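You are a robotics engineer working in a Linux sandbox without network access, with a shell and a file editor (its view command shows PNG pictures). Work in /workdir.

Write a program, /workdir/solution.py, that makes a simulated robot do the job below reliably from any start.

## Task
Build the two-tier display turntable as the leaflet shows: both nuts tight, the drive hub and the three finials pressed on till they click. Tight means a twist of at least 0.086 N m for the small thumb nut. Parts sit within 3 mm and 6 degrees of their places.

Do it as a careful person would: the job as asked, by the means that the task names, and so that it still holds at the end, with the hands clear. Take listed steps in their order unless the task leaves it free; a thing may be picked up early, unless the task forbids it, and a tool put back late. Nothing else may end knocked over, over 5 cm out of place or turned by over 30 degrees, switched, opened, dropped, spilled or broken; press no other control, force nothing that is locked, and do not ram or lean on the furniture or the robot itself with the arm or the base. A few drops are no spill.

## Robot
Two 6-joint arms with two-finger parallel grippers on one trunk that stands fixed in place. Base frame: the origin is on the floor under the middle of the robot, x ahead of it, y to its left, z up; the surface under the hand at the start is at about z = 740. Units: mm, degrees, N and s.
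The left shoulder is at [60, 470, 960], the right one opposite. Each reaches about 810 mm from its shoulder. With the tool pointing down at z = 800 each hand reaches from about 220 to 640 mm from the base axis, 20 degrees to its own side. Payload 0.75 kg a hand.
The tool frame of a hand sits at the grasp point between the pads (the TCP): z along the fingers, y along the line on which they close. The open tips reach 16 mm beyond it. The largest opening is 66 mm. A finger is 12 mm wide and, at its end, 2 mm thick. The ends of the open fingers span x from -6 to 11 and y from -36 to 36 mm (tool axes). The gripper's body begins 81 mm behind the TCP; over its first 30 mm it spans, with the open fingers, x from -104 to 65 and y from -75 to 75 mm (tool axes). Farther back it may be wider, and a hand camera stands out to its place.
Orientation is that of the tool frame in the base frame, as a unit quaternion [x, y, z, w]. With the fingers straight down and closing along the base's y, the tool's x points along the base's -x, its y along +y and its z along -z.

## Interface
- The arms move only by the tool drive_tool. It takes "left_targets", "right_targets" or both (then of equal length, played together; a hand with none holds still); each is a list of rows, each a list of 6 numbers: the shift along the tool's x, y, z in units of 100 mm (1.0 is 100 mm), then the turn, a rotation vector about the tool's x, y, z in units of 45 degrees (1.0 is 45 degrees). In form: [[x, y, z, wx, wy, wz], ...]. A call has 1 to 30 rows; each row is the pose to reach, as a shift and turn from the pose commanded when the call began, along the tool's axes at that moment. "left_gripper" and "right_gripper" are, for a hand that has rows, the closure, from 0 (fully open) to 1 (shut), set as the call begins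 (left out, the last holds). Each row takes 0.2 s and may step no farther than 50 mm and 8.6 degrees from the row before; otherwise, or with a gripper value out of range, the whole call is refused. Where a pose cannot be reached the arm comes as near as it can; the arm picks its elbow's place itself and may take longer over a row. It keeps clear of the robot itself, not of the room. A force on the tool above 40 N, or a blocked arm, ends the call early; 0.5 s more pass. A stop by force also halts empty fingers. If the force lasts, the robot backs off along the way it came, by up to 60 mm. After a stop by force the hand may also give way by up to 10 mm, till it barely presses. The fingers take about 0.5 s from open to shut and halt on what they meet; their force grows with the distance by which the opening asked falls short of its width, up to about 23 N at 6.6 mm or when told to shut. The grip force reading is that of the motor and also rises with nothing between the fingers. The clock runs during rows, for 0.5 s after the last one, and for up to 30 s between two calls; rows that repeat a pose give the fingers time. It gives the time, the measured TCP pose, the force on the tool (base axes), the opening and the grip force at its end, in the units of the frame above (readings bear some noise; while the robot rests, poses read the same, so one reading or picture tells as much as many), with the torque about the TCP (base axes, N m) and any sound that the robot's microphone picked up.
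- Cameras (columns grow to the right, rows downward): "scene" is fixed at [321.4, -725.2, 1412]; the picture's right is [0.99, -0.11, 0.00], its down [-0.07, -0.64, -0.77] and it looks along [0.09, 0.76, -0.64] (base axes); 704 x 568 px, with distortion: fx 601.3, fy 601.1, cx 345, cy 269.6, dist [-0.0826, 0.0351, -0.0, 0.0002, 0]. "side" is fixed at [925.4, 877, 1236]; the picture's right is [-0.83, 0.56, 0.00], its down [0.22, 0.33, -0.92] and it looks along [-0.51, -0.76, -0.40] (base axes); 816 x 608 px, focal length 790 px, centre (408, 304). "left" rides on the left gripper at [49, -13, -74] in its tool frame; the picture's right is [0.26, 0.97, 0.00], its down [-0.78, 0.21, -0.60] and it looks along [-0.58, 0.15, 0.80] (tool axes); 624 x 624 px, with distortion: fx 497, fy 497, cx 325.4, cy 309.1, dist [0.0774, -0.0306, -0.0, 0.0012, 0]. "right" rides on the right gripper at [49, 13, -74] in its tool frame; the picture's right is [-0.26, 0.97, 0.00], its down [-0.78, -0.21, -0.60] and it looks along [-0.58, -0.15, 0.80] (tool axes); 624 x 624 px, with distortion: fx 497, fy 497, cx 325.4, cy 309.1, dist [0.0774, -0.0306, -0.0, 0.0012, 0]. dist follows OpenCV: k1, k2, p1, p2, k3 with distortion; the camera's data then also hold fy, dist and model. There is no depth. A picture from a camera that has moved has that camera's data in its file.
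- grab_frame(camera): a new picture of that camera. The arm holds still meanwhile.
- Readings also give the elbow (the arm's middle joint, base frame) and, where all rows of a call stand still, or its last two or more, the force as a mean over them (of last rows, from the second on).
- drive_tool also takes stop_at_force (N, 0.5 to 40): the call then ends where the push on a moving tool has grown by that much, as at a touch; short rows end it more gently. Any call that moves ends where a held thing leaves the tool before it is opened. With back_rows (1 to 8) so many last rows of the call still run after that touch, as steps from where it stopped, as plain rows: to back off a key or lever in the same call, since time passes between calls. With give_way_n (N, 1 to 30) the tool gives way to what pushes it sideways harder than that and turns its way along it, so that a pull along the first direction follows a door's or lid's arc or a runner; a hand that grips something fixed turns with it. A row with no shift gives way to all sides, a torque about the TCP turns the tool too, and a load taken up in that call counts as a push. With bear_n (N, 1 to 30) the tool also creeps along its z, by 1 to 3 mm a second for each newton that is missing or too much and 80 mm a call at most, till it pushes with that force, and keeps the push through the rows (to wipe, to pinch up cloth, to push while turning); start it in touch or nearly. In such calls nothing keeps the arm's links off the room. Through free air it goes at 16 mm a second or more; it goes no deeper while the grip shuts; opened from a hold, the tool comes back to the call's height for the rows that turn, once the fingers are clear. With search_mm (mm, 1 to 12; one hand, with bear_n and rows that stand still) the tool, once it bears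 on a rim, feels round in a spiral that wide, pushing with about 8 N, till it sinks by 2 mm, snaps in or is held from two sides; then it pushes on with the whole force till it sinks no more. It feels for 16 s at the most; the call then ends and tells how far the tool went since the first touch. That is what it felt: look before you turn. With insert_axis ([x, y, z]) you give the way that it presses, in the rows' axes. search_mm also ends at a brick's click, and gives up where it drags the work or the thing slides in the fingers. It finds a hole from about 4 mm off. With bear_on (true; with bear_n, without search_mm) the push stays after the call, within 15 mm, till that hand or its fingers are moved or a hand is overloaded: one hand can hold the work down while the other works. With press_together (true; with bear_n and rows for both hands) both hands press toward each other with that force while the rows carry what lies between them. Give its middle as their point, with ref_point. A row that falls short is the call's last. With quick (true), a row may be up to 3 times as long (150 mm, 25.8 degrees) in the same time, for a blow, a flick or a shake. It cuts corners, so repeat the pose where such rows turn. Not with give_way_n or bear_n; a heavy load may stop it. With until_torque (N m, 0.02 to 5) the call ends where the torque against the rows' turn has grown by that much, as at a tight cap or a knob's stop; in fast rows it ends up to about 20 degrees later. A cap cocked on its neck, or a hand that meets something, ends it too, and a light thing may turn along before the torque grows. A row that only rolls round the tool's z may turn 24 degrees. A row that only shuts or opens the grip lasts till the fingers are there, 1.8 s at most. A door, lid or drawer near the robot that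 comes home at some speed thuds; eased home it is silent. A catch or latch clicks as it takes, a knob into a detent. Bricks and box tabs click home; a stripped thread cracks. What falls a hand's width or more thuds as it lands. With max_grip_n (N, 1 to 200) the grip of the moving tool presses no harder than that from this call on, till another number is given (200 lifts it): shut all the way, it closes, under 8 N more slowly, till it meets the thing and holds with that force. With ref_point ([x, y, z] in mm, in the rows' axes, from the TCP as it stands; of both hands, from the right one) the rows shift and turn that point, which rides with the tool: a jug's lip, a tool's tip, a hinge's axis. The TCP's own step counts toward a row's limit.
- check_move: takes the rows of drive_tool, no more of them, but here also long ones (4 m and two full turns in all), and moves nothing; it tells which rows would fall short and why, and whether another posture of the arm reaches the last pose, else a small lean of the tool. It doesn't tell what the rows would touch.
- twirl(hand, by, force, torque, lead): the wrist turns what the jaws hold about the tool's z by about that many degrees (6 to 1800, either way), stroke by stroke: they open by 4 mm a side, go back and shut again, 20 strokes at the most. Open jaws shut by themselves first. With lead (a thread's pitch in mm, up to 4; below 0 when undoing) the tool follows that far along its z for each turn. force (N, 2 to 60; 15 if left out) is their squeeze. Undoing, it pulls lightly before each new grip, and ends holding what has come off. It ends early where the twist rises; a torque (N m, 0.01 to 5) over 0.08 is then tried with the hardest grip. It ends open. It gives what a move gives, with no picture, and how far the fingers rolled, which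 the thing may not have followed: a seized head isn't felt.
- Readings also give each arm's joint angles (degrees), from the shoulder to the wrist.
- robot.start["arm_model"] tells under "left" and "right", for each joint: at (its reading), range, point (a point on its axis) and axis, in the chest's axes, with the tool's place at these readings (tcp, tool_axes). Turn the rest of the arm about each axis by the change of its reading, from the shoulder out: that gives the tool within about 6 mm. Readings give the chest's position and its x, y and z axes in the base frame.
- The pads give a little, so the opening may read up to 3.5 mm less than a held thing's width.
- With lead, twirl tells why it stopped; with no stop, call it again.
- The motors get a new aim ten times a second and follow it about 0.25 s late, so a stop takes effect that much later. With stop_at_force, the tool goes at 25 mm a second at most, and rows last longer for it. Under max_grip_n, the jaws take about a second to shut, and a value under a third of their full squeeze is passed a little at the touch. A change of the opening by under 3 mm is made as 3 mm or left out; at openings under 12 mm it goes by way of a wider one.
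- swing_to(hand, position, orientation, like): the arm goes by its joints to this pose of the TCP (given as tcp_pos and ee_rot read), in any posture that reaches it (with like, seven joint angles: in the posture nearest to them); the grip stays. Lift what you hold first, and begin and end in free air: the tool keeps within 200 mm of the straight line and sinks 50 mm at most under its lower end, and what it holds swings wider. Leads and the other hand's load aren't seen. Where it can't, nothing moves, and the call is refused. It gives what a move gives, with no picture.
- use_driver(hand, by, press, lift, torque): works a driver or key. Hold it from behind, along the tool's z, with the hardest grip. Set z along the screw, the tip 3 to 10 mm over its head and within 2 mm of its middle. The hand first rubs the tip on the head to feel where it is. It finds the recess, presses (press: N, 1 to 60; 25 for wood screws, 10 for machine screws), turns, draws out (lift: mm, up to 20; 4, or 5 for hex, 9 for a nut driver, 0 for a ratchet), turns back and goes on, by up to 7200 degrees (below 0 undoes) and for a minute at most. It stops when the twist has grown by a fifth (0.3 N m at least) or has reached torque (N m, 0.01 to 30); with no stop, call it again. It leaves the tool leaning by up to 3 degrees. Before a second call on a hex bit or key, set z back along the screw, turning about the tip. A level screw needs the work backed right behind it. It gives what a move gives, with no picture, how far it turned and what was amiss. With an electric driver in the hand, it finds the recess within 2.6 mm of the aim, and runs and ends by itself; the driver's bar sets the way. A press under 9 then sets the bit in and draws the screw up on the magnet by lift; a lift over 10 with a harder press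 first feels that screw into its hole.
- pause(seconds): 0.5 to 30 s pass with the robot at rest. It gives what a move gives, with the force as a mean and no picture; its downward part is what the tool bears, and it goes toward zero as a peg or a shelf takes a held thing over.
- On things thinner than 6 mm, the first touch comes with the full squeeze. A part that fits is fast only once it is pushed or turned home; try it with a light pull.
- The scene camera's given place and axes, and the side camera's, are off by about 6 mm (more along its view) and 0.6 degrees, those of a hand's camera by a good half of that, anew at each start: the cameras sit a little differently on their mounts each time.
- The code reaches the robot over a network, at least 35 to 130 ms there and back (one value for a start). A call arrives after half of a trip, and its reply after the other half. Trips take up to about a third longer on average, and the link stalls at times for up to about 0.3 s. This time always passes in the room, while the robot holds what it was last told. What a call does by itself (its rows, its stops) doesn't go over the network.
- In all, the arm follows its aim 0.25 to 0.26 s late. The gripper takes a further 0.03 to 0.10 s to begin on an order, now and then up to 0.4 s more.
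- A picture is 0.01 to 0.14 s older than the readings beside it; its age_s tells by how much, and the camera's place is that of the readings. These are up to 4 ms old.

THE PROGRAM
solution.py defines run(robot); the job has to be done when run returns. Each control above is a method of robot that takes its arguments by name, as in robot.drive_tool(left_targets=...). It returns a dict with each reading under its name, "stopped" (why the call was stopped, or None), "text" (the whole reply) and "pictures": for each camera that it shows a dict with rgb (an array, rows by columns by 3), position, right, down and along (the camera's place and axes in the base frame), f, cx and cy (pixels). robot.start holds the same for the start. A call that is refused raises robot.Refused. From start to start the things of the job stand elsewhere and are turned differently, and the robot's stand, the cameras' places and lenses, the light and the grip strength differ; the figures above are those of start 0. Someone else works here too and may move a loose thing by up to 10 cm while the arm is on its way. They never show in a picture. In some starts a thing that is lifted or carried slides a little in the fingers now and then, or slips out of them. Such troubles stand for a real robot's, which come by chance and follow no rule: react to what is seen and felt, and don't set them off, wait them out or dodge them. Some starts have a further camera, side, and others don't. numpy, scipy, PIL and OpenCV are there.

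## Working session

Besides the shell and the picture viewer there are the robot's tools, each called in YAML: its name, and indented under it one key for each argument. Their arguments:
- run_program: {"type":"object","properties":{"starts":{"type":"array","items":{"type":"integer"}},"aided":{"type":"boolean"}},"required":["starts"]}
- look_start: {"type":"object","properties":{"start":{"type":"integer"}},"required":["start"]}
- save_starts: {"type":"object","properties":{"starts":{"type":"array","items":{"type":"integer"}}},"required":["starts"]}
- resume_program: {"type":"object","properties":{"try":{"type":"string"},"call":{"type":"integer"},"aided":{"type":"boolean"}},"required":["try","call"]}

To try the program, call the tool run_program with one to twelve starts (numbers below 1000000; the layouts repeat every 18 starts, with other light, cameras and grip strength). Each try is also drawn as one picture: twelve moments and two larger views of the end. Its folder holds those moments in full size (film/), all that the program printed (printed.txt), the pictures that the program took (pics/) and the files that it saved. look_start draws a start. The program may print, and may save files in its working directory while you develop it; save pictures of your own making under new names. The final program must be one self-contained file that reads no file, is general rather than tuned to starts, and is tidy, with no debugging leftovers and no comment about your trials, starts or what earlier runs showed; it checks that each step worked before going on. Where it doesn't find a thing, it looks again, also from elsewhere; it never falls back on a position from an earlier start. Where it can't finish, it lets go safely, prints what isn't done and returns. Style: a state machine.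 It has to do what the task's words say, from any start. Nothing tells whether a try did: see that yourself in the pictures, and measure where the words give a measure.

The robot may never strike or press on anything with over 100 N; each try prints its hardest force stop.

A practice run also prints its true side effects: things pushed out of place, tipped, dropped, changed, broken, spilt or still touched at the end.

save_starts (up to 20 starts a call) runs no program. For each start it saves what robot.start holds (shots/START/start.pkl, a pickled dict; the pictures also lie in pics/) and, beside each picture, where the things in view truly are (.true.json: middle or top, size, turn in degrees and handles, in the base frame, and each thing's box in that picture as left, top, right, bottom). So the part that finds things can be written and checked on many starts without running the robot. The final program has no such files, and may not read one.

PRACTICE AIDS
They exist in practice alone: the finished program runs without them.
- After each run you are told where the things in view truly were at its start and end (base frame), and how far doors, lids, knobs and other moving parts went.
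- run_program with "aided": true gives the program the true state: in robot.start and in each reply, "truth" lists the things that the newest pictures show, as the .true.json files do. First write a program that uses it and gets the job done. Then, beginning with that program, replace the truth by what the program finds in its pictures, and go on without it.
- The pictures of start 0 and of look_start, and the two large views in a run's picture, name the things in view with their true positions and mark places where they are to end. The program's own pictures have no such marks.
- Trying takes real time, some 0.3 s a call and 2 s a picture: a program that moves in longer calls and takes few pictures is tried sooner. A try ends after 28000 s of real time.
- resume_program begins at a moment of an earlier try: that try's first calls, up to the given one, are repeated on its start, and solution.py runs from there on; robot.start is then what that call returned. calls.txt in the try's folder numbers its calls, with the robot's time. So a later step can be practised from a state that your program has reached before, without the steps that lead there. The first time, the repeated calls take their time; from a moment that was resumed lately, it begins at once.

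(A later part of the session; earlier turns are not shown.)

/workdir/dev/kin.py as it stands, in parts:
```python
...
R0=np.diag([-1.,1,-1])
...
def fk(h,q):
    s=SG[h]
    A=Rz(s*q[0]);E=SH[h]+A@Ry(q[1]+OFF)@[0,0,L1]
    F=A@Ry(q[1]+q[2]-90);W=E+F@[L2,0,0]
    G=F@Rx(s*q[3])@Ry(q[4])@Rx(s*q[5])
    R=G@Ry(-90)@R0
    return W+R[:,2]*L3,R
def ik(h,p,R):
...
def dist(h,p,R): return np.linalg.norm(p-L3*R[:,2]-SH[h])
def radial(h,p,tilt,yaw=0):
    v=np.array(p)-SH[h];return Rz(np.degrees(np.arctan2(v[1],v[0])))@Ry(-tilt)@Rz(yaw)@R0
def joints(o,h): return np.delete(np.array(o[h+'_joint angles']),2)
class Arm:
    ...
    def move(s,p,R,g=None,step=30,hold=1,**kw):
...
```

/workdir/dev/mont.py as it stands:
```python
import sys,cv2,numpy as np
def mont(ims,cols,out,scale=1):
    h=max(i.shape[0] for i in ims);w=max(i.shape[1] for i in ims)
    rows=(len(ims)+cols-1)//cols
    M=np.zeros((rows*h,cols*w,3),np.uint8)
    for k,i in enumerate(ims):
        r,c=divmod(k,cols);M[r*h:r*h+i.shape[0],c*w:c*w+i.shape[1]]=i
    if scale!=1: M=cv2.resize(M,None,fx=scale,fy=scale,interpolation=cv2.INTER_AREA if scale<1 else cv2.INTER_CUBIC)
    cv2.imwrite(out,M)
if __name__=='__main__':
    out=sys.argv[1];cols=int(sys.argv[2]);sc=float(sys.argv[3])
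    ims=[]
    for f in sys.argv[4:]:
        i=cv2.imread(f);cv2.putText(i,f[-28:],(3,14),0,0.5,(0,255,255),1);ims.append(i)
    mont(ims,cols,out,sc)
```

```bash
cd /workdir/runs/005_start0; cat printed.txt; ls pics/*left.png
```

```text
move l [470. 110. 900.] d 529 err [-4.3 -1.9  1.3] [-0.1  0.5  0. ] dq [ 0.33 -0.28  0.21  0.36  0.37  0.26] F [-12.5, 11.4, -0.8] None 2.6
paus l [470. 110. 900.] d 529 err [-4.2 -2.   1.3] [-0.1  0.5  0. ] dq [ 0.33 -0.25  0.16  0.36  0.39  0.26] F [-12.5, 10.0, -0.9] None 3.8
paus l [470. 110. 900.] d 529 err [-4.2 -2.   1.3] [-0.1  0.5  0. ] dq [ 0.33 -0.25  0.16  0.36  0.39  0.26] F [-12.5, 9.8, 0.7] None 5.4
paus l [470. 110. 900.] d 529 err [-4.2 -2.   1.3] [-0.1  0.5  0. ] dq [ 0.33 -0.25  0.16  0.36  0.39  0.26] F [-11.9, 10.7, -1.3] None 9.1
move l [470. 110. 860.] d 520 err [ 0.1 -4.8  6.9] [-0.7 -0.3 -0. ] dq [ 0.25 -0.29 -0.78  0.39  0.38  0.09] F [3.5, -2.9, 3.7] None 10.5
paus l [470. 110. 860.] d 520 err [-0.2 -4.1  5.7] [-0.7 -0.2 -0. ] dq [ 0.19 -0.28 -0.58  0.45  0.27  0.02] F [2.8, -3.3, 4.3] None 11.6
paus l [470. 110. 860.] d 520 err [-0.2 -4.1  5.7] [-0.7 -0.2 -0. ] dq [ 0.19 -0.28 -0.58  0.45  0.27  0.02] F [3.8, -3.3, 3.7] None 14.3
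move l [470. 110. 820.] d 514 err [ 0.8 -4.8  8.1] [-0.7 -0.3 -0. ] dq [ 0.19 -0.42 -0.83  0.43  0.56 -0.01] F [3.2, -2.9, 4.5] None 15.7
paus l [470. 110. 820.] d 514 err [ 0.7 -4.7  7.9] [-0.7 -0.3 -0. ] dq [ 0.19 -0.43 -0.77  0.43  0.51 -0.01] F [2.8, -2.4, 3.5] None 16.9
paus l [470. 110. 820.] d 514 err [ 0.7 -4.7  7.9] [-0.7 -0.3 -0. ] dq [ 0.19 -0.43 -0.77  0.43  0.51 -0.01] F [2.8, -3.3, 3.3] None 19.5
small z
move l [470. 110. 822.] d 514 err [ 0.7 -4.7  5.9] [-0.7 -0.3 -0. ] dq [ 0.19 -0.25 -0.69  0.43  0.24 -0.01] F [4.1, -3.1, 3.6] None 20.9
move l [470. 110. 824.] d 515 err [ 0.6 -4.7  3.9] [-0.7 -0.3 -0. ] dq [ 0.2  -0.08 -0.58  0.43 -0.03 -0.  ] F [1.8, -1.5, 1.4] None 22.2
move l [470. 110. 826.] d 515 err [-0.5 -3.6  1.4] [-0.5  0.  -0. ] dq [ 0.18  0.06 -0.36  0.45 -0.02 -0.03] F [-2.8, 2.8, 0.7] None 23.4
move l [470. 110. 828.] d 515 err [-1.1 -3.1 -0.4] [-0.3  0.3 -0. ] dq [ 0.18  0.29 -0.46  0.46  0.2  -0.04] F [-3.6, 2.4, 0.6] None 24.7
move l [470. 110. 830.] d 515 err [-1.4 -2.8 -2.5] [-0.3  0.3 -0. ] dq [ 0.18  0.39 -0.21  0.46 -0.15 -0.04] F [0.7, -1.9, -0.3] None 25.9
move l [470. 110. 832.] d 516 err [-1.9 -1.8 -4.7] [-0.1  0.6  0. ] dq [ 0.13  0.61 -0.2   0.49 -0.01 -0.06] F [3.0, -3.3, -0.6] None 27.2
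move l [470. 110. 834.] d 516 err [-2.1 -1.1 -6.8] [0.1 0.8 0. ] dq [ 0.09  0.83 -0.2   0.46  0.03 -0.08] F [2.8, -2.5, -1.1] None 28.4
move l [470. 110. 832.] d 516 err [-2.1 -1.  -4.8] [0.1 0.8 0. ] dq [ 0.08  0.64 -0.27  0.46  0.29 -0.09] F [6.1, -5.5, 0.7] None 29.7
move l [470. 110. 830.] d 515 err [-1.6 -1.4 -2.7] [-0.1  0.6  0. ] dq [ 0.07  0.43 -0.28  0.5   0.26 -0.12] F [7.0, -5.9, 1.7] None 30.9
move l [470. 110. 828.] d 515 err [-1.1 -1.7 -0.5] [-0.1  0.5  0. ] dq [ 0.08  0.28 -0.45  0.45  0.47 -0.1 ] F [2.6, -3.5, 1.5] None 32.2
move l [470. 110. 826.] d 515 err [-0.6 -2.2  1.6] [-0.3  0.3  0. ] dq [ 0.07  0.07 -0.48  0.48  0.45 -0.12] F [3.7, -3.8, 2.5] None 33.4
move l [470. 110. 824.] d 515 err [-0.1 -2.7  3.4] [-0.5  0.1 -0. ] dq [ 0.06 -0.11 -0.48  0.52  0.37 -0.19] F [5.7, -4.4, 1.7] None 34.7
move l [470. 110. 822.] d 514 err [ 0.4 -3.1  5.2] [-0.6 -0.1 -0. ] dq [ 0.09 -0.28 -0.51  0.42  0.36 -0.11] F [3.1, -3.6, 3.9] None 36.0
move l [470. 110. 820.] d 514 err [ 0.7 -3.3  6.8] [-0.7 -0.2 -0. ] dq [ 0.06 -0.45 -0.52  0.51  0.38 -0.19] F [3.0, -3.5, 4.1] None 37.2
move l [470. 110. 818.] d 514 err [ 0.8 -3.6  8.2] [-0.8 -0.4 -0. ] dq [ 0.11 -0.65 -0.4   0.4   0.26 -0.08] F [3.6, -3.0, 4.2] None 38.4
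move l [470. 110. 816.] d 514 err [ 1.1 -3.5  8.4] [-0.8 -0.4 -0. ] dq [ 0.08 -0.64 -0.46  0.41  0.3  -0.12] F [2.6, -2.3, 4.5] None 39.7
small radial
move l [472. 109. 820.] d 516 err [-1.7 -1.2  3.7] [-0.5  0.1 -0. ] dq [ 0.06 -0.56  0.31  0.53  0.03 -0.2 ] F [-12.9, 10.2, 1.4] None 41.0
move l [473. 107. 820.] d 518 err [-2.3 -0.9  3.4] [-0.3  0.2 -0. ] dq [ 0.1  -0.57  0.38  0.43  0.12 -0.11] F [-11.3, 10.7, 0.2] None 42.2
move l [475. 106. 820.] d 520 err [-2.6 -0.8  2.9] [-0.3  0.2 -0. ] dq [ 0.11 -0.59  0.51  0.43 -0.   -0.09] F [-13.6, 10.7, 0.6] None 43.5
move l [476. 105. 820.] d 522 err [-1.8 -1.   3.2] [-0.3  0.2 -0. ] dq [ 0.07 -0.48  0.24  0.44  0.16 -0.13] F [-12.7, 10.4, 2.0] None 44.9
move l [478. 103. 820.] d 524 err [-2.6 -0.5  2.9] [-0.3  0.2 -0. ] dq [ 0.09 -0.62  0.59  0.43 -0.04 -0.11] F [-13.1, 10.8, 1.4] None 46.2
move l [476. 105. 820.] d 522 err [-0.8 -1.6  2.9] [-0.3  0.2 -0. ] dq [ 0.05 -0.23 -0.17  0.44  0.32 -0.16] F [-3.3, 3.1, 1.2] None 47.4
move l [475. 106. 820.] d 520 err [-0.2 -2.1  1.1] [-0.3  0.3 -0. ] dq [ 0.03  0.15 -0.52  0.49  0.4  -0.2 ] F [5.6, -6.8, 2.7] None 48.7
move l [473. 107. 820.] d 518 err [-0.5 -2.1 -1.7] [-0.1  0.6  0. ] dq [ 0.05  0.58 -0.8   0.5   0.62 -0.15] F [8.0, -6.5, 0.8] None 49.9
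move l [472. 109. 820.] d 516 err [-1.  -1.4 -5.1] [0.1 0.8 0. ] dq [ 0.04  0.89 -0.69  0.48  0.46 -0.16] F [8.4, -8.9, -0.4] None 51.1
move l [470. 110. 820.] d 514 err [-1.7 -0.7 -9. ] [0.5 1.1 0. ] dq [ 0.05  1.37 -0.83  0.41  0.63 -0.11] F [10.2, -8.6, -1.8] None 52.4
move l [468. 111. 820.] d 512 err [ -2.7   0.4 -13. ] [0.7 1.4 0. ] dq [ 0.03  1.69 -0.62  0.44  0.46 -0.15] F [12.9, -11.7, -2.4] None 53.6
move l [467. 113. 820.] d 510 err [ -3.3   0.8 -16.5] [1.  1.7 0.1] dq [ 0.03  2.12 -0.72  0.45  0.5  -0.12] F [11.3, -9.6, -4.4] None 54.9
move l [465. 114. 820.] d 508 err [ -3.3   0.4 -16.3] [1.  1.7 0.1] dq [ 0.07  2.15 -0.81  0.45  0.56 -0.08] F [12.7, -12.1, -3.7] None 56.1
move l [470. 110. 820.] d 514 err [ -4.6   2.  -11.6] [0.6 1.3 0. ] dq [ 0.01  1.01  0.4   0.52 -0.02 -0.22] F [-5.9, 4.7, -3.2] None 57.4
small lateral
move l [471. 112. 820.] d 514 err [ -5.4   1.  -11.4] [0.6 1.3 0. ] dq [ 0.15  1.    0.37  0.49  0.01 -0.06] F [-6.6, 4.5, -4.1] None 58.6
move l [473. 113. 820.] d 514 err [ -5.2   1.2 -11.4] [0.6 1.3 0. ] dq [ 0.12  1.    0.37  0.49  0.01 -0.09] F [-2.7, 2.2, -3.0] None 59.9
move l [474. 115. 820.] d 514 err [ -5.2   1.3 -11.6] [0.6 1.3 0. ] dq [ 0.11  1.    0.4   0.48 -0.02 -0.09] F [-3.2, 2.4, -2.7] None 61.1
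move l [475. 116. 820.] d 514 err [ -4.9   1.3 -11.2] [0.6 1.3 0. ] dq [ 0.09  1.01  0.31  0.48  0.07 -0.11] F [-6.7, 5.5, -4.0] None 62.4
move l [474. 115. 820.] d 514 err [ -3.4   2.5 -10.7] [0.5 1.2 0. ] dq [-0.1   0.96  0.3   0.48  0.02 -0.3 ] F [-5.4, 5.3, -3.1] None 63.6
move l [473. 113. 820.] d 514 err [ -3.1   2.6 -10.7] [ 0.5  1.4 -0.1] dq [-0.2   1.04  0.15  0.69  0.16 -0.61] F [-5.9, 6.0, -2.5] None 64.9
move l [471. 112. 820.] d 514 err [ -2.9   2.6 -10.5] [0.5 1.4 0. ] dq [-0.21  1.04  0.1   0.69  0.2  -0.52] F [-6.2, 5.8, -3.4] None 66.2
move l [470. 110. 820.] d 514 err [ -3.5   2.1 -10.6] [0.5 1.4 0. ] dq [-0.13  1.03  0.15  0.68  0.17 -0.43] F [-4.5, 3.4, -1.9] None 67.5
move l [469. 108. 820.] d 514 err [ -3.4   1.6 -10.5] [ 0.5  1.4 -0.1] dq [-0.1   1.1  -0.01  0.69  0.25 -0.51] F [-3.3, 3.5, -2.4] None 68.7
move l [467. 107. 820.] d 514 err [ -3.    2.2 -10.2] [ 0.5  1.4 -0.1] dq [-0.18  1.05  0.02  0.71  0.27 -0.6 ] F [-1.6, 2.3, -3.0] None 70.0
move l [470. 110. 820.] d 514 err [ -4.2   0.9 -10.3] [0.5 1.4 0. ] dq [ 0.03  1.05  0.04  0.65  0.25 -0.26] F [-3.8, 2.2, -2.7] None 71.2
views
move l [485. 100. 850.] d 536 err [-2.7 -1.9  0.1] [-0.2  0.4 -0. ] dq [ 0.18 -0.08  0.11  0.48  0.11 -0.01] F [-13.0, 10.2, 0.2] None 72.8
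move l [485. 100. 850.] d 536 err [-2.3 -1.8  1.2] [-0.1  0.4 -0.4] dq [ 0.15 -0.07 -0.13  0.46  0.4  -0.41] F [-2.0, 1.8, 1.4] None 75.5
move l [485. 100. 850.] d 536 err [-1.  -1.5  2.1] [-0.3  0.2 -0.3] dq [ 0.04 -0.12 -0.2   0.45  0.3  -0.4 ] F [-13.2, 11.5, -0.8] None 78.1
move l [485. 100. 850.] d 536 err [-1.  -0.8  2.3] [-0.2  0.4 -0.2] dq [-0.03 -0.12 -0.26  0.51  0.52 -0.37] F [-9.3, 8.1, 0.5] None 80.7
move l [485. 100. 850.] d 536 err [-0.1 -1.   2.2] [-0.4  0.2  0.4] dq [-0.06 -0.13 -0.19  0.46  0.19  0.16] F [-3.5, 3.1, 1.1] None 83.5
move l [485. 100. 850.] d 536 err [-0.2 -0.7  2.2] [-0.3  0.2  0.5] dq [-0.03 -0.13 -0.18  0.32  0.26  0.38] F [-7.6, 7.0, 0.2] None 86.1
move l [485. 100. 850.] d 536 err [-0.1 -1.2  2.2] [-0.5  0.1  0.3] dq [-0.05 -0.16 -0.12  0.47  0.06  0.14] F [0.6, -0.6, 2.5] None 88.8
move l [485. 100. 850.] d 536 err [-0.1 -0.5  2.1] [-0.2  0.2  0.2] dq [-0.07 -0.08 -0.27  0.36  0.38 -0.02] F [3.6, -2.7, 2.2] None 91.4
move l [485. 100. 850.] d 536 err [ 0.2 -0.5  2.2] [-0.3  0.1  0.3] dq [-0.07 -0.11 -0.23  0.3   0.26  0.11] F [-5.7, 4.7, 1.0] None 94.0
pics/000_left.png
pics/006_left.png
pics/011_left.png
pics/016_left.png
pics/069_left.png
pics/072_left.png
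pics/074_left.png
pics/077_left.png
pics/079_left.png
pics/082_left.png
pics/084_left.png
pics/087_left.png
pics/089_left.png
```

```bash
cd /workdir; cat >> dev/kin.py <<'E'
E
cat > dev/an1.py <<'E'
import sys;sys.path.insert(0,'dev')
from kin import *
np.set_printoptions(suppress=True,linewidth=200,precision=2)
def jac(h,q):
    p,R=fk(h,q);J=np.zeros((6,6))
    for i in range(6):
        d=np.zeros(6);d[i]=0.01;p2,R2=fk(h,q+d)
        J[:3,i]=(p2-p)/1000/np.radians(0.01);J[3:,i]=Rot.from_matrix(R2@R.T).as_rotvec()/np.radians(0.01)
    return J
if __name__=='__main__':
  for tag,p,R,o in pickle.load(open(sys.argv[1],'rb')):
    h='left';q=ik(h,np.array(o[h+'_tcp_pos']),Rot.from_quat(o[h+'_ee_rot']).as_matrix());qc=ik(h,p,R)
    tau=jac(h,q).T@np.r_[o[h+'_contact_force'],o[h+'_wrist_torque']]
    print(tag,q-qc,tau,joints(o,h))
E
python3 dev/an1.py runs/005_start0/log.pkl; cd runs/005_start0;python3 ../../dev/mont.py ../../dev/v/a.png 3 1 pics/0{06,11,16,69,72,74,77,87,89}_left.png
```

```text
move [ 0.33 -0.28  0.21  0.36  0.37  0.26] [-0.09  1.7   5.13 -0.08  3.62 -0.01] [41.6 34.7 69.8  0.4 65.9  0.2]
paus [ 0.33 -0.25  0.16  0.36  0.39  0.26] [0.46 1.67 4.87 0.11 3.42 0.  ] [41.6 34.7 69.8  0.4 65.9  0.2]
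paus [ 0.33 -0.25  0.16  0.36  0.39  0.26] [0.53 0.83 4.36 0.17 3.37 0.02] [41.6 34.7 69.8  0.4 65.9  0.2]
paus [ 0.33 -0.25  0.16  0.36  0.39  0.26] [-0.06  1.92  5.04 -0.05  3.47  0.02] [41.6 34.7 69.8  0.4 65.9  0.2]
move [ 0.25 -0.29 -0.78  0.39  0.38  0.09] [-0.09 -2.18 -2.25 -0.09 -0.75 -0.01] [41.5 37.2 72.2  0.4 59.9  0. ]
paus [ 0.19 -0.28 -0.58  0.45  0.27  0.02] [ 0.37 -2.49 -2.38  0.07 -0.73 -0.04] [41.5 37.2 72.4  0.4 59.8  0. ]
paus [ 0.19 -0.28 -0.58  0.45  0.27  0.02] [-0.   -2.29 -2.46 -0.07 -0.91 -0.04] [41.5 37.2 72.4  0.4 59.8  0. ]
move [ 0.19 -0.42 -0.83  0.43  0.56 -0.01] [ 0.03 -2.8  -2.54 -0.02 -0.77 -0.02] [41.5 40.4 74.3  0.5 54.7  0. ]
paus [ 0.19 -0.43 -0.77  0.43  0.51 -0.01] [ 0.02 -2.13 -2.   -0.05 -0.58 -0.06] [41.5 40.4 74.3  0.5 54.6  0. ]
paus [ 0.19 -0.43 -0.77  0.43  0.51 -0.01] [ 0.31 -2.12 -2.14  0.06 -0.7   0.01] [41.5 40.4 74.3  0.5 54.6  0. ]
move [ 0.19 -0.25 -0.69  0.43  0.24 -0.01] [-0.23 -2.59 -2.7  -0.16 -1.08 -0.01] [41.5 40.4 74.3  0.5 54.6  0. ]
move [ 0.2  -0.08 -0.58  0.43 -0.03 -0.  ] [-0.05 -1.32 -1.43 -0.08 -0.76 -0.01] [41.5 40.4 74.3  0.5 54.6  0. ]
move [ 0.18  0.06 -0.36  0.45 -0.02 -0.03] [-0.16 -0.08  0.83 -0.11  0.53  0.01] [41.5 40.4 74.3  0.5 55.  -0.1]
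move [ 0.18  0.29 -0.46  0.46  0.2  -0.04] [ 0.32 -0.01  0.95  0.11  0.58  0.01] [41.5 40.4 74.3  0.5 55.3 -0.1]
move [ 0.18  0.39 -0.21  0.46 -0.15 -0.04] [ 0.52 -0.35 -0.76  0.13 -0.62 -0.01] [41.5 40.4 74.3  0.5 55.4 -0.1]
move [ 0.13  0.61 -0.2   0.49 -0.01 -0.06] [ 0.25 -0.43 -1.42  0.01 -1.02 -0.  ] [41.4 40.4 74.3  0.5 55.7 -0.1]
move [ 0.09  0.83 -0.2   0.46  0.03 -0.08] [-0.01 -0.16 -1.14  0.01 -0.97  0.02] [41.4 40.4 74.3  0.5 55.9 -0.2]
move [ 0.08  0.64 -0.27  0.46  0.29 -0.09] [ 0.07 -1.33 -2.73 -0.05 -1.5  -0.04] [41.4 40.4 74.3  0.5 55.9 -0.2]
move [ 0.07  0.43 -0.28  0.5   0.26 -0.12] [-0.11 -1.89 -3.22 -0.11 -1.6  -0.02] [41.4 40.4 74.3  0.5 55.7 -0.2]
move [ 0.08  0.28 -0.45  0.45  0.47 -0.1 ] [ 0.46 -1.11 -1.56  0.07 -0.61  0.01] [41.4 40.4 74.4  0.5 55.6 -0.2]
move [ 0.07  0.07 -0.48  0.48  0.45 -0.12] [ 0.21 -1.83 -2.23  0.04 -0.89  0.  ] [41.4 40.4 74.4  0.5 55.3 -0.2]
move [ 0.06 -0.11 -0.48  0.52  0.37 -0.19] [-0.25 -1.64 -2.6  -0.09 -1.23 -0.01] [41.4 40.4 74.4  0.5 55.  -0.2]
move [ 0.09 -0.28 -0.51  0.42  0.36 -0.11] [ 0.38 -2.51 -2.46  0.03 -0.81 -0.04] [41.4 40.4 74.5  0.5 54.7 -0.2]
move [ 0.06 -0.45 -0.52  0.51  0.38 -0.19] [ 0.37 -2.59 -2.48  0.04 -0.78 -0.03] [41.4 40.4 74.6  0.5 54.4 -0.2]
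move [ 0.11 -0.65 -0.4   0.4   0.26 -0.08] [-0.06 -2.64 -2.53 -0.05 -0.79 -0.02] [41.4 40.4 74.7  0.5 54.2 -0.2]
move [ 0.08 -0.64 -0.46  0.41  0.3  -0.12] [ 0.03 -2.68 -2.26 -0.1  -0.59 -0.05] [41.4 40.6 74.7  0.5 54.  -0.2]
move [ 0.06 -0.56  0.31  0.53  0.03 -0.2 ] [ 0.53  1.21  4.65  0.06  2.92 -0.04] [41.4 40.7 74.7  0.5 54.5 -0.2]
move [ 0.1  -0.57  0.38  0.43  0.12 -0.11] [-0.29  1.81  4.77 -0.16  2.84 -0.01] [41.4 41.  74.1  0.5 54.8 -0.2]
move [ 0.11 -0.59  0.51  0.43 -0.   -0.09] [ 0.57  1.8   5.16  0.11  3.14 -0.03] [41.4 41.4 73.4  0.5 55.2 -0.2]
move [ 0.07 -0.48  0.24  0.44  0.16 -0.13] [0.32 0.89 4.4  0.03 2.91 0.01] [41.3 41.9 72.5  0.5 55.6 -0.2]
move [ 0.09 -0.62  0.59  0.43 -0.04 -0.11] [0.31 1.32 4.76 0.03 3.06 0.01] [41.3 42.2 72.   0.5 55.8 -0.2]
move [ 0.05 -0.23 -0.17  0.44  0.32 -0.16] [-0.06 -0.03  1.09 -0.11  0.86 -0.03] [41.3 42.2 72.   0.5 55.8 -0.2]
move [ 0.03  0.15 -0.52  0.49  0.4  -0.2 ] [ 0.77 -2.46 -3.38  0.17 -1.56 -0.01] [41.3 42.2 72.4  0.5 55.6 -0.2]
move [ 0.05  0.58 -0.8   0.5   0.62 -0.15] [-0.24 -1.65 -3.33 -0.1  -1.8  -0.01] [41.3 42.2 72.9  0.5 55.3 -0.2]
move [ 0.04  0.89 -0.69  0.48  0.46 -0.16] [ 0.62 -1.29 -3.62  0.13 -2.13 -0.02] [41.3 42.2 73.6  0.5 55.1 -0.2]
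move [ 0.05  1.37 -0.83  0.41  0.63 -0.11] [-0.13 -0.75 -3.62 -0.08 -2.32 -0.04] [41.3 42.2 74.3  0.5 54.6 -0.2]
move [ 0.03  1.69 -0.62  0.44  0.46 -0.15] [ 0.12 -1.12 -4.89  0.02 -3.12 -0.  ] [41.3 42.2 75.2  0.5 54.2 -0.2]
move [ 0.03  2.12 -0.72  0.45  0.5  -0.12] [-0.15  0.19 -3.6  -0.09 -2.67 -0.01] [41.3 42.2 75.9  0.5 53.8 -0.2]
move [ 0.07  2.15 -0.81  0.45  0.56 -0.08] [ 0.35 -0.49 -4.61  0.07 -3.1  -0.01] [41.3 41.9 76.4  0.5 53.6 -0.2]
move [ 0.01  1.01  0.4   0.52 -0.02 -0.22] [ 0.26  2.64  3.24 -0.06  1.35 -0.07] [41.3 41.9 75.5  0.5 54.2 -0.2]
move [ 0.15  1.    0.37  0.49  0.01 -0.06] [ 0.53  3.18  3.64  0.08  1.45 -0.01] [41.2 41.9 75.5  0.5 54.2 -0.4]
move [ 0.12  1.    0.37  0.49  0.01 -0.09] [ 0.02  2.04  1.95 -0.02  0.67  0.03] [41.  41.9 75.5  0.6 54.2 -0.6]
move [ 0.11  1.    0.4   0.48 -0.02 -0.09] [ 0.14  1.94  2.01 -0.02  0.74 -0.  ] [40.8 41.9 75.5  0.6 54.2 -0.8]
move [ 0.09  1.01  0.31  0.48  0.07 -0.11] [ 0.11  3.22  3.84 -0.05  1.58 -0.01] [40.5 41.8 75.4  0.7 54.2 -1.1]
move [-0.1   0.96  0.3   0.48  0.02 -0.3 ] [-0.27  2.55  3.18 -0.13  1.32 -0.01] [40.5 41.9 75.3  0.7 54.2 -1.1]
move [-0.2   1.04  0.15  0.69  0.16 -0.61] [-0.33  2.46  3.39 -0.16  1.57 -0.04] [40.7 41.9 75.3  0.7 54.2 -1. ]
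move [-0.21  1.04  0.1   0.69  0.2  -0.52] [-0.12  2.92  3.65 -0.1   1.58 -0.04] [40.9 41.9 75.3  0.7 54.2 -0.8]
move [-0.13  1.03  0.15  0.68  0.17 -0.43] [0.19 1.75 2.32 0.12 1.04 0.05] [41.2 41.9 75.3  0.7 54.2 -0.5]
move [-0.1   1.1  -0.01  0.69  0.25 -0.51] [-0.21  1.86  2.15 -0.06  0.86 -0.02] [41.4 41.9 75.2  0.6 54.2 -0.2]
move [-0.18  1.05  0.02  0.71  0.27 -0.6 ] [-0.32  1.92  1.68 -0.06  0.51 -0.02] [41.6 41.9 75.2  0.6 54.2 -0.1]
move [ 0.03  1.05  0.04  0.65  0.25 -0.26] [ 0.47  1.97  2.1   0.09  0.79 -0.01] [41.3 41.9 75.2  0.6 54.2 -0.2]
move [ 0.18 -0.08  0.11  0.48  0.11 -0.01] [0.47 1.46 4.54 0.18 3.   0.06] [41.2 41.8 67.   0.6 61.4 -0.3]
move [ 0.15 -0.07 -0.13  0.46  0.4  -0.41] [ 0.01 -0.25  0.58 -0.1   0.72 -0.04] [41.2 41.8 66.8  0.6 61.5 44.3]
move [ 0.04 -0.12 -0.2   0.45  0.3  -0.4 ] [0.02 2.08 5.11 0.03 3.21 0.01] [41.1 41.8 66.6  0.6 61.6 89.2]
move [-0.03 -0.12 -0.26  0.51  0.52 -0.37] [ 0.03  0.83  3.22  0.03  2.19 -0.01] [ 41.   41.8  66.6   0.6  61.7 134.3]
move [-0.06 -0.13 -0.19  0.46  0.19  0.16] [-0.04 -0.22  0.91 -0.08  0.78  0.01] [41.  41.8 66.6  0.6 61.5 89.8]
move [-0.03 -0.13 -0.18  0.32  0.26  0.38] [-0.25  0.73  2.68  0.06  1.75  0.1 ] [41.  41.8 66.6  0.5 61.5 45. ]
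move [-0.05 -0.16 -0.12  0.47  0.06  0.14] [-0.01 -1.2  -0.75  0.07  0.05  0.05] [41.  41.8 66.6  0.6 61.4 -0.3]
move [-0.07 -0.08 -0.27  0.36  0.38 -0.02] [-0.2  -1.47 -1.76 -0.12 -0.71 -0.  ] [ 41.   41.8  66.6   0.4  61.6 -45.3]
move [-0.07 -0.11 -0.23  0.3   0.26  0.11] [0.05 0.22 1.83 0.13 1.41 0.07] [ 41.   41.8  66.6   0.3  61.5 -90.2]
```

View /workdir/dev/v/a.png

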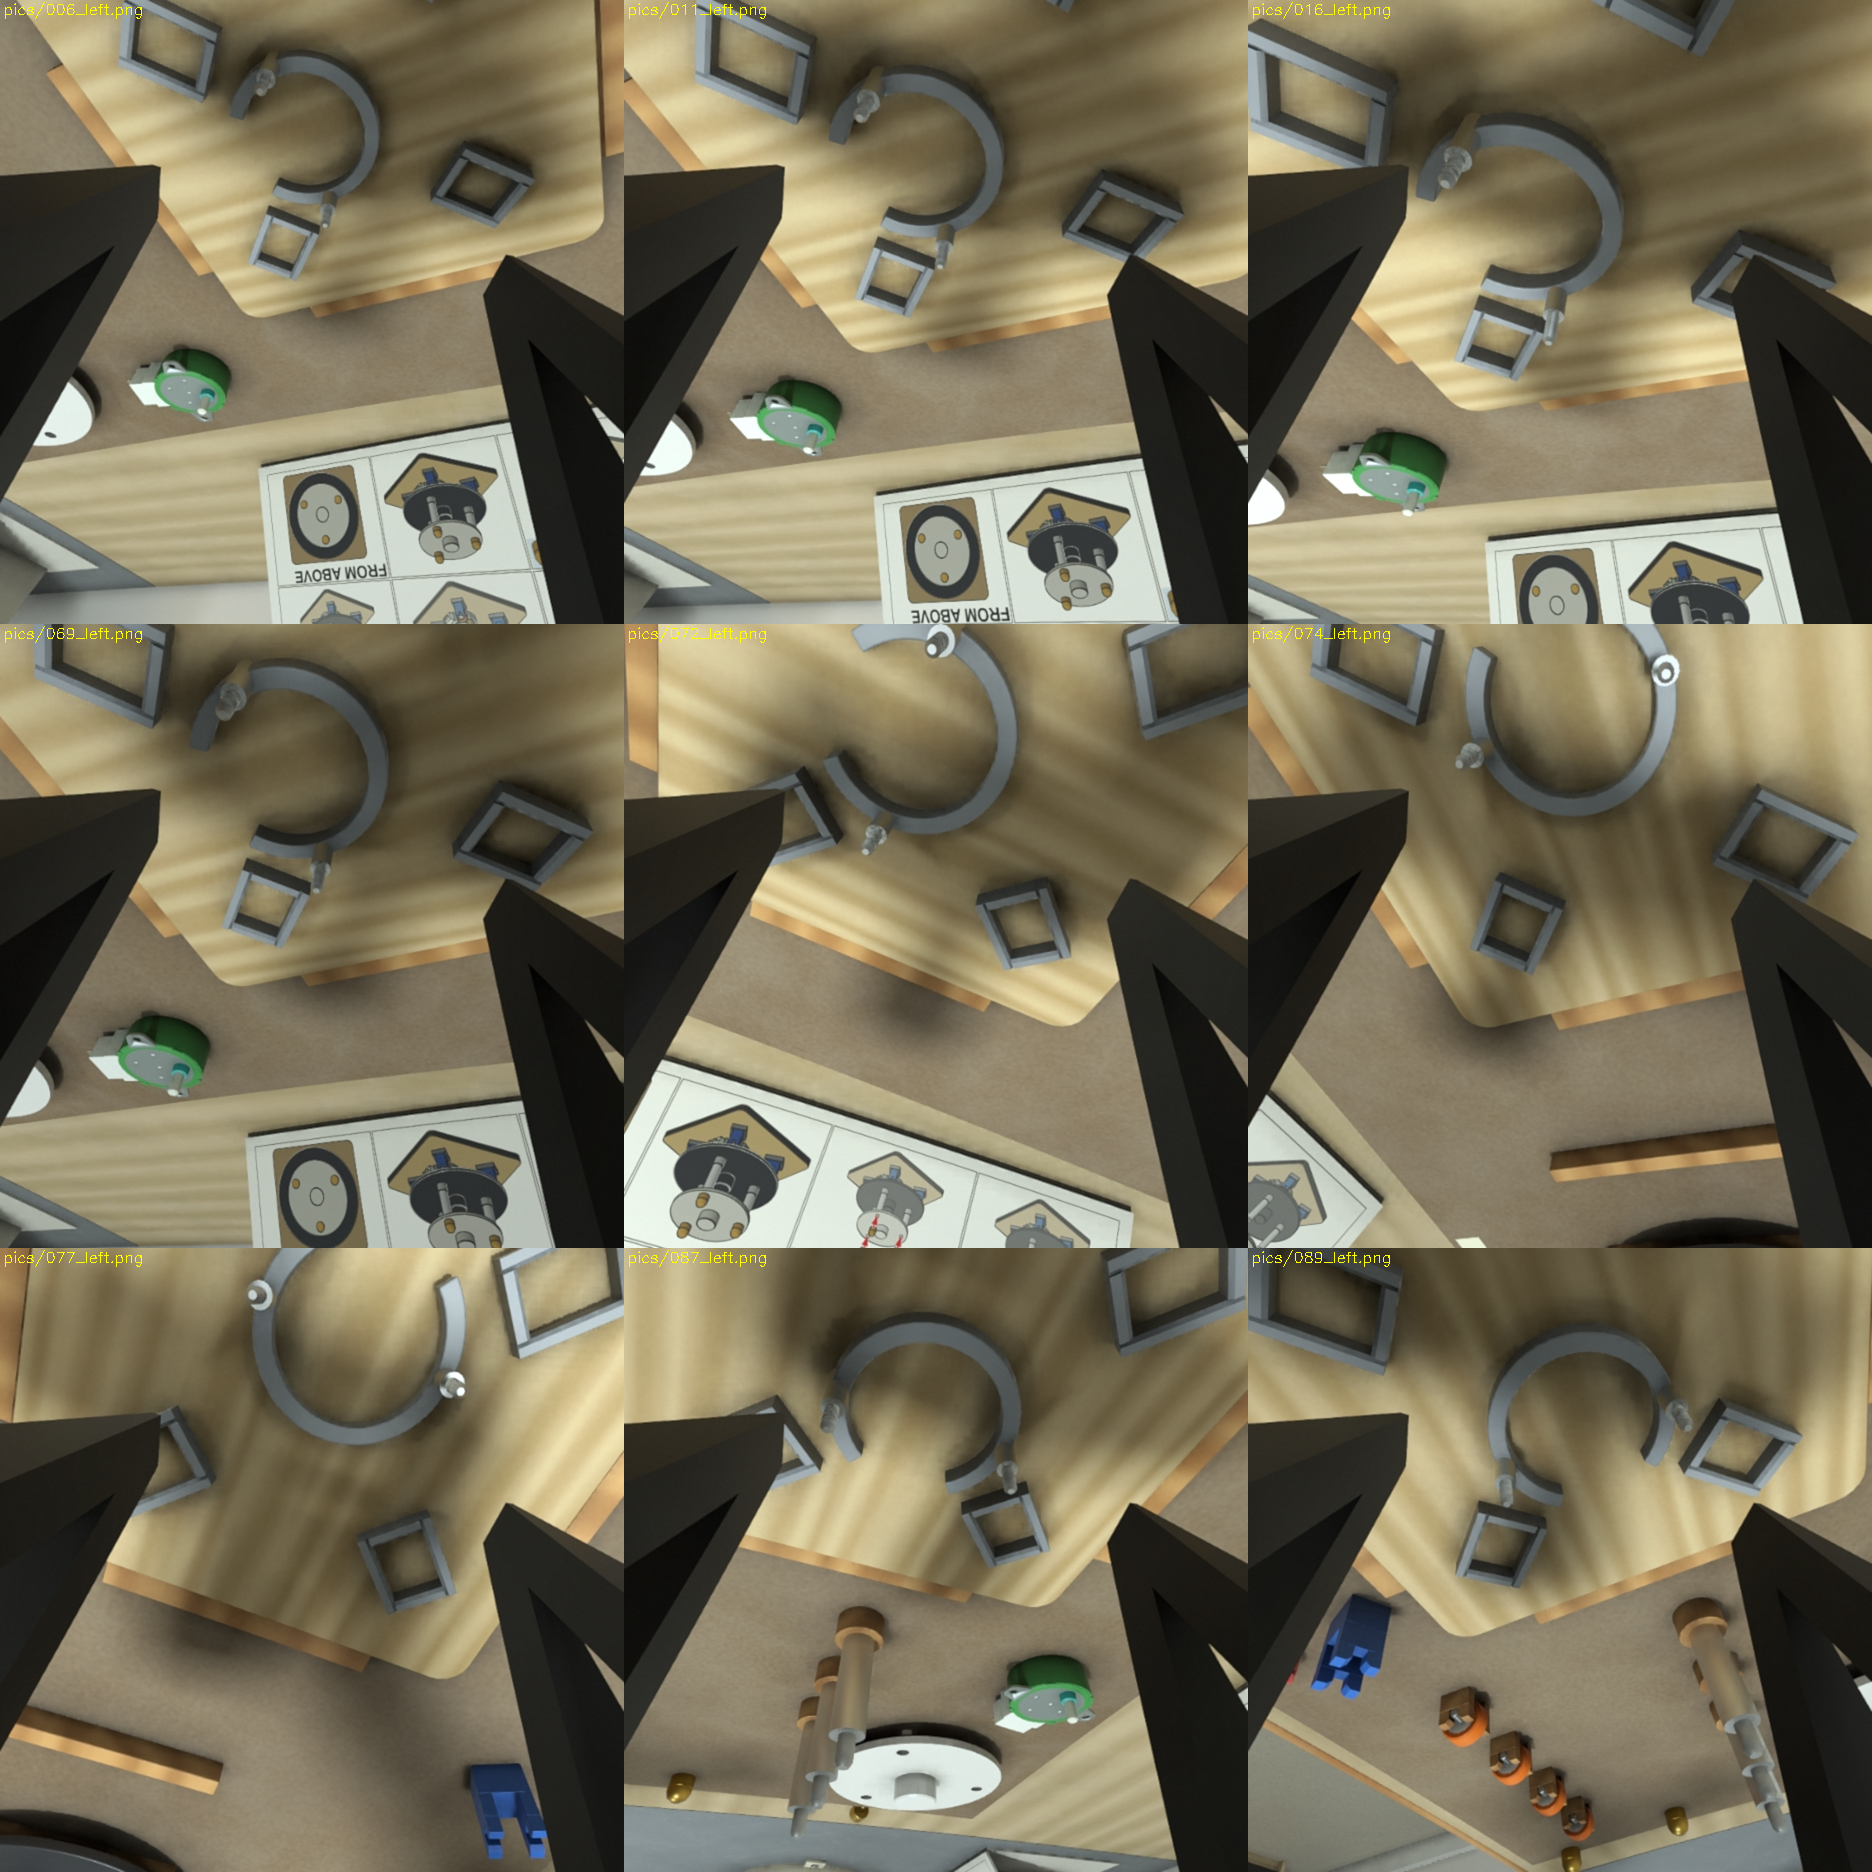

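```bash
cd /workdir; cat > dev/cam.py <<'E'
import json,cv2,numpy as np
def load(path):
    j=json.load(open(path.replace('.png','.json')))
    j={k:(np.array(v) if isinstance(v,list) else v) for k,v in j.items()}
    j['rgb']=cv2.imread(path)[:,:,::-1].copy();return j
def KD(j): return np.array([[j['f'],0,j['cx']],[0,j.get('fy',j['f']),j['cy']],[0,0,1]]),np.array(j.get('dist',np.zeros(5)),float)
def ray(j,uv):
    K,D=KD(j);n=cv2.undistortPoints(np.array(uv,float).reshape(-1,1,2),K,D).reshape(-1,2)
    return np.c_[n,np.ones(len(n))]@np.array([j['right'],j['down'],j['along']])
def back(j,uv,z):
    r=ray(j,uv);return j['position']+r*((z-j['position'][2])/r[:,2])[:,None]
E
python3 -c "
import sys;sys.path.insert(0,'dev')
from cam import *
j=load('shots/1/pics/000_scene.png')
print(back(j,[[1070-704,226],[1024-704,318],[958-704,339],[944-704,371],[1108-704,183],[1112-704,272]],757))
"
cat >> dev/kin.py <<'E'
CAMP={'left':np.array([49,-13,-74.]),'right':np.array([49,13,-74.])}
def view(h,T,d,tilt,yaw,up=0):
    R=radial(h,T,tilt,yaw)
    a=-CAMP[h]/np.linalg.norm(CAMP[h]);a=a+np.array([0.78,0,0.6])*up;a/=np.linalg.norm(a)
    return np.array(T)-R@(a*d+CAMP[h]),R
E
cat > solution.py <<'E'
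import sys; sys.path.insert(0,'/workdir/dev')
from kin import *
def run(robot):
    L=Arm(robot,'left');Rr=Arm(robot,'right')
    def tour(A,name,T,views,zmin=800):
        T=np.array(T,float)
        for k,(d,tilt,yaw) in enumerate(views):
            p,R=view(A.h,T,d,tilt,yaw,0.25)
            while p[2]<zmin: d+=3;p,R=view(A.h,T,d,tilt,yaw,0.25)
            if dist(A.h,p,R)>598: print('skip',name,k);continue
            if k==0 or not hasattr(A,'ok'): A.move(p+[0,0,50],R);A.ok=1
            A.move(p,R,hold=3);o=robot.grab_frame(camera=A.h)
            pickle.dump(o['pictures'][A.h],open(f'{name}_{k}.pkl','wb'))
        A.move(A.p+[0,0,50],A.R)
    V=[(110,0,0),(110,0,60),(110,0,120),(110,-15,60),(110,-15,0),(110,25,0),(110,0,-60),(110,0,-120)]
    tour(L,'motor',[310,14,770],V,810)
    tour(L,'hub',[322,140,760],V,810)
    tour(L,'brk',[296,425,766],V,812)
    tour(L,'plat',[517,432,775],[(200,0,0),(200,0,60),(200,0,120),(150,30,0),(200,0,-60),(200,0,-120)],815)
    L.move([400,350,900],R0)
    tour(Rr,'roll',[365,-239,762],V,800)
    tour(Rr,'nut',[436,-326,755],V,790)
    tour(Rr,'fin',[420,-245,757],V[:5],800)
    tour(Rr,'pil',[505,-160,790],[(130,0,0),(130,10,60),(130,30,0),(130,10,-60)],860)
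    tour(Rr,'tier',[595,-220,771],[(160,0,0),(160,10,-50),(160,30,0),(160,20,-90)],860)
    P=np.array([400,300,790.]);R=radial('left',P,0)
    L.move([420,300,860],R,g=1)
    P=np.array([420,300,790.])
    for z in (790,770,760,750,740,730,720,710,700,690,700,720,740,760,800):
        P[2]=z;o=L.move(P,R,hold=3)
        print(o['left_wrist_torque'])
        if z in(770,740,690): robot.grab_frame(camera='left')
    pickle.dump(L.log,open('log.pkl','wb'))
E
```

```text
[[ 337.64425541  141.74076074  757.        ]
 [ 452.28131076 -114.25217579  757.        ]
 [ 405.70089013 -220.9270848   757.        ]
 [ 440.25379237 -279.0935675   757.        ]
 [ 292.39180491  332.1830435   757.        ]
 [ 490.9501902    81.87722148  757.        ]]
```

run_program:
  starts: [1]

```text
start 1: the program ran to its end; ended at 229 s after 157 calls; force stops 2, the hardest at 44 N; side effects: none; picture: runs/006_start1/film.png
truly, at the start (base frame, mm): green gear motor middle [310.0, 14.0, 767.0], turned 179.0 degrees; roller bracket middle [357.0, 77.0, 766.0], turned 162.0 degrees; orange roller middle [365.0, -65.0, 762.0], turned 6.0 degrees; roller bracket middle [295.0, 329.0, 766.0], turned -164.0 degrees; orange roller middle [365.0, -123.0, 762.0], turned 6.0 degrees; roller bracket middle [296.0, 425.0, 766.0], turned -82.0 degrees; orange roller middle [365.0, -181.0, 762.0], turned 6.0 degrees; roller bracket middle [344.0, 252.0, 766.0], turned -143.0 degrees; orange roller middle [365.0, -239.0, 762.0], turned 6.0 degrees; black platter middle [517.0, 432.0, 767.0], turned -13.0 degrees; pillar middle [505.0, -60.0, 788.0], turned -90.0 degrees; pillar middle [505.0, -110.0, 788.0], turned -90.0 degrees; pillar middle [505.0, -160.0, 788.0],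 turned -90.0 degrees; white upper tier middle [595.0, -220.0, 771.0], turned -90.0 degrees; small thumb nut middle [436.0, -326.0, 755.0], turned -45.0 degrees; small thumb nut middle [543.0, -317.0, 755.0], turned -23.0 degrees
truly, at the end (base frame, mm): green gear motor middle [310.0, 14.0, 767.0], turned 179.0 degrees; roller bracket middle [357.0, 77.0, 766.0], turned 162.0 degrees; orange roller middle [365.0, -65.0, 762.0], turned 6.0 degrees; roller bracket middle [295.0, 329.0, 766.0], turned -164.0 degrees; orange roller middle [365.0, -123.0, 762.0], turned 6.0 degrees; roller bracket middle [296.0, 425.0, 766.0], turned -82.0 degrees; orange roller middle [365.0, -181.0, 762.0], turned 6.0 degrees; roller bracket middle [344.0, 252.0, 766.0], turned -143.0 degrees; orange roller middle [365.0, -239.0, 762.0], turned 6.0 degrees; black platter middle [517.0, 432.0, 767.0], turned -13.0 degrees; pillar middle [505.0, -60.0, 788.0], turned -90.0 degrees; pillar middle [505.0, -110.0, 788.0], turned -90.0 degrees; pillar middle [505.0, -160.0, 788.0], turned -90.0 degrees; white upper tier middle [595.0, -220.0, 771.0], turned -90.0 degrees; small thumb nut middle [436.0, -326.0, 755.0], turned -45.0 degrees; small thumb nut middle [543.0, -317.0, 755.0], turned -23.0 degrees
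1] dq [-0.22 -0.46 -0.56  0.8   0.21 -0.95] F [2.6, 0.0, 4.0] None 210.9
[0.11, 0.25, -0.01]
move l [420. 300. 760.] d 398 err [ 4.2 -2.8  5.6] [-0.8 -0.4 -0.1] dq [-0.17 -0.48 -0.65  0.85  0.43 -0.96] F [-0.5, 0.1, 6.1] None 212.5
[0.13, 0.31, -0.01]
move l [420. 300. 750.] d 398 err [ 6.6 -3.8 15.4] [-1.  -1.2 -0.3] dq [-0.11 -1.92 -0.58  0.61  1.01 -0.83] F [-4.7, 1.8, 24.7] None 213.9
[0.28, 0.55, -0.02]
move l [420. 300. 740.] d 399 err [ 9.1 -3.4 25.7] [-1.1 -1.7 -0.4] dq [-0.25 -3.42 -0.52  0.45  1.89 -0.99] F [1.7, -0.2, -0.6] stopped in row 3 (left hand): the force on the tool passed its limit at 44 N (the readings are from after the stop); the commanded pose is now the measured one 215.0
[0.04, -0.01, -0.06]
move l [420. 300. 730.] d 399 err [11.5 -4.7 35.7] [-1.5 -2.5 -0.4] dq [-0.26 -4.93 -0.32  0.56  2.37 -1.08] F [-5.7, 2.7, 13.7] None 216.5
[0.23, 0.38, -0.08]
move l [420. 300. 720.] d 400 err [14.6 -6.4 45.7] [-1.8 -3.3 -0.3] dq [-0.19 -6.4  -0.17  0.44  2.78 -0.81] F [-15.2, 7.3, 31.1] None 217.9
[0.29, 0.58, -0.07]
move l [420. 300. 710.] d 401 err [18.1 -8.1 55.9] [-2.3 -4.1 -0.4] dq [-0.22 -7.84 -0.14  0.56  3.35 -1.05] F [0.2, -0.1, 2.1] stopped in row 3 (left hand): the force on the tool passed its limit at 42 N (the readings are from after the stop); the commanded pose is now the measured one 218.9
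[-0.17, -0.26, 0.02]
move l [420. 300. 700.] d 403 err [19.3 -8.5 65.9] [-2.3 -4.3 -0.3] dq [-0.21 -9.35  0.09  0.48  4.41 -0.87] F [-11.0, 5.5, 15.6] None 220.3
[0.18, 0.44, 0.04]
move l [420. 300. 690.] d 404 err [ 24.9 -11.1  76.1] [-3.  -5.7 -0.4] dq [ -0.24 -10.8    0.28   0.57   4.14  -1.11] F [-10.6, 5.5, 27.7] None 221.7
[0.28, 0.54, 0.02]
move l [420. 300. 700.] d 403 err [ 24.8 -11.1  66.1] [-3.  -5.5 -0.4] dq [-0.24 -9.16 -0.21  0.61  3.1  -1.14] F [-3.1, 0.7, 13.4] None 223.2
[-0.07, -0.2, -0.04]
move l [420. 300. 720.] d 400 err [15.1 -6.7 46. ] [-1.8 -3.  -0.4] dq [-0.22 -6.24 -0.62  0.55  3.39 -1.04] F [8.7, -3.6, -6.3] None 224.6
[-0.14, -0.23, -0.05]
move l [420. 300. 740.] d 399 err [14.  -6.1 44.5] [-1.7 -2.9 -0.4] dq [-0.24 -5.85 -0.95  0.56  3.46 -1.05] F [7.7, -3.8, -6.6] None 226.0
[-0.12, -0.22, 0.02]
move l [420. 300. 760.] d 398 err [11.5 -4.9 45. ] [-1.6 -2.7 -0.4] dq [-0.21 -5.87 -1.04  0.43  3.81 -0.91] F [2.6, -2.7, -6.8] None 227.5
[-0.14, -0.24, 0.02]
move l [420. 300. 800.] d 400 err [ 6.7 -2.5 44.8] [-1.4 -2.5 -0.4] dq [-0.2  -5.83 -1.03  0.3   4.01 -0.78] F [1.0, -0.8, -6.8] None 229.1
[-0.1, -0.2, 0.02]
```

```bash
cd /workdir; cat > dev/pm.py <<'E'
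import sys,pickle,cv2,numpy as np
sys.path.insert(0,'/workdir/dev')
from mont import mont
out=sys.argv[1];cols=int(sys.argv[2]);sc=float(sys.argv[3]);x0,y0,x1,y1=map(int,sys.argv[4].split(','))
ims=[]
for f in sys.argv[5:]:
    i=pickle.load(open(f,'rb'))['rgb'][:,:,::-1] if f.endswith('pkl') else cv2.imread(f)
    i=np.ascontiguousarray(i[y0:y1,x0:x1]);i=(255*(i/255.)**0.8).astype(np.uint8)
    cv2.putText(i,f.split('/')[-1][:-4],(3,14),0,0.5,(0,255,255),1);ims.append(i)
mont(ims,cols,out,sc)
E
grep skip runs/006_start1/printed.txt; python3 dev/pm.py dev/v/a.png 4 1 100,0,560,420 runs/006_start1/motor_*.pkl;python3 dev/pm.py dev/v/b.png 4 1.3 160,30,500,350 runs/006_start1/hub_{0,2,3,5}.pkl runs/006_start1/brk_*.pkl
```

```text
(no output)
```

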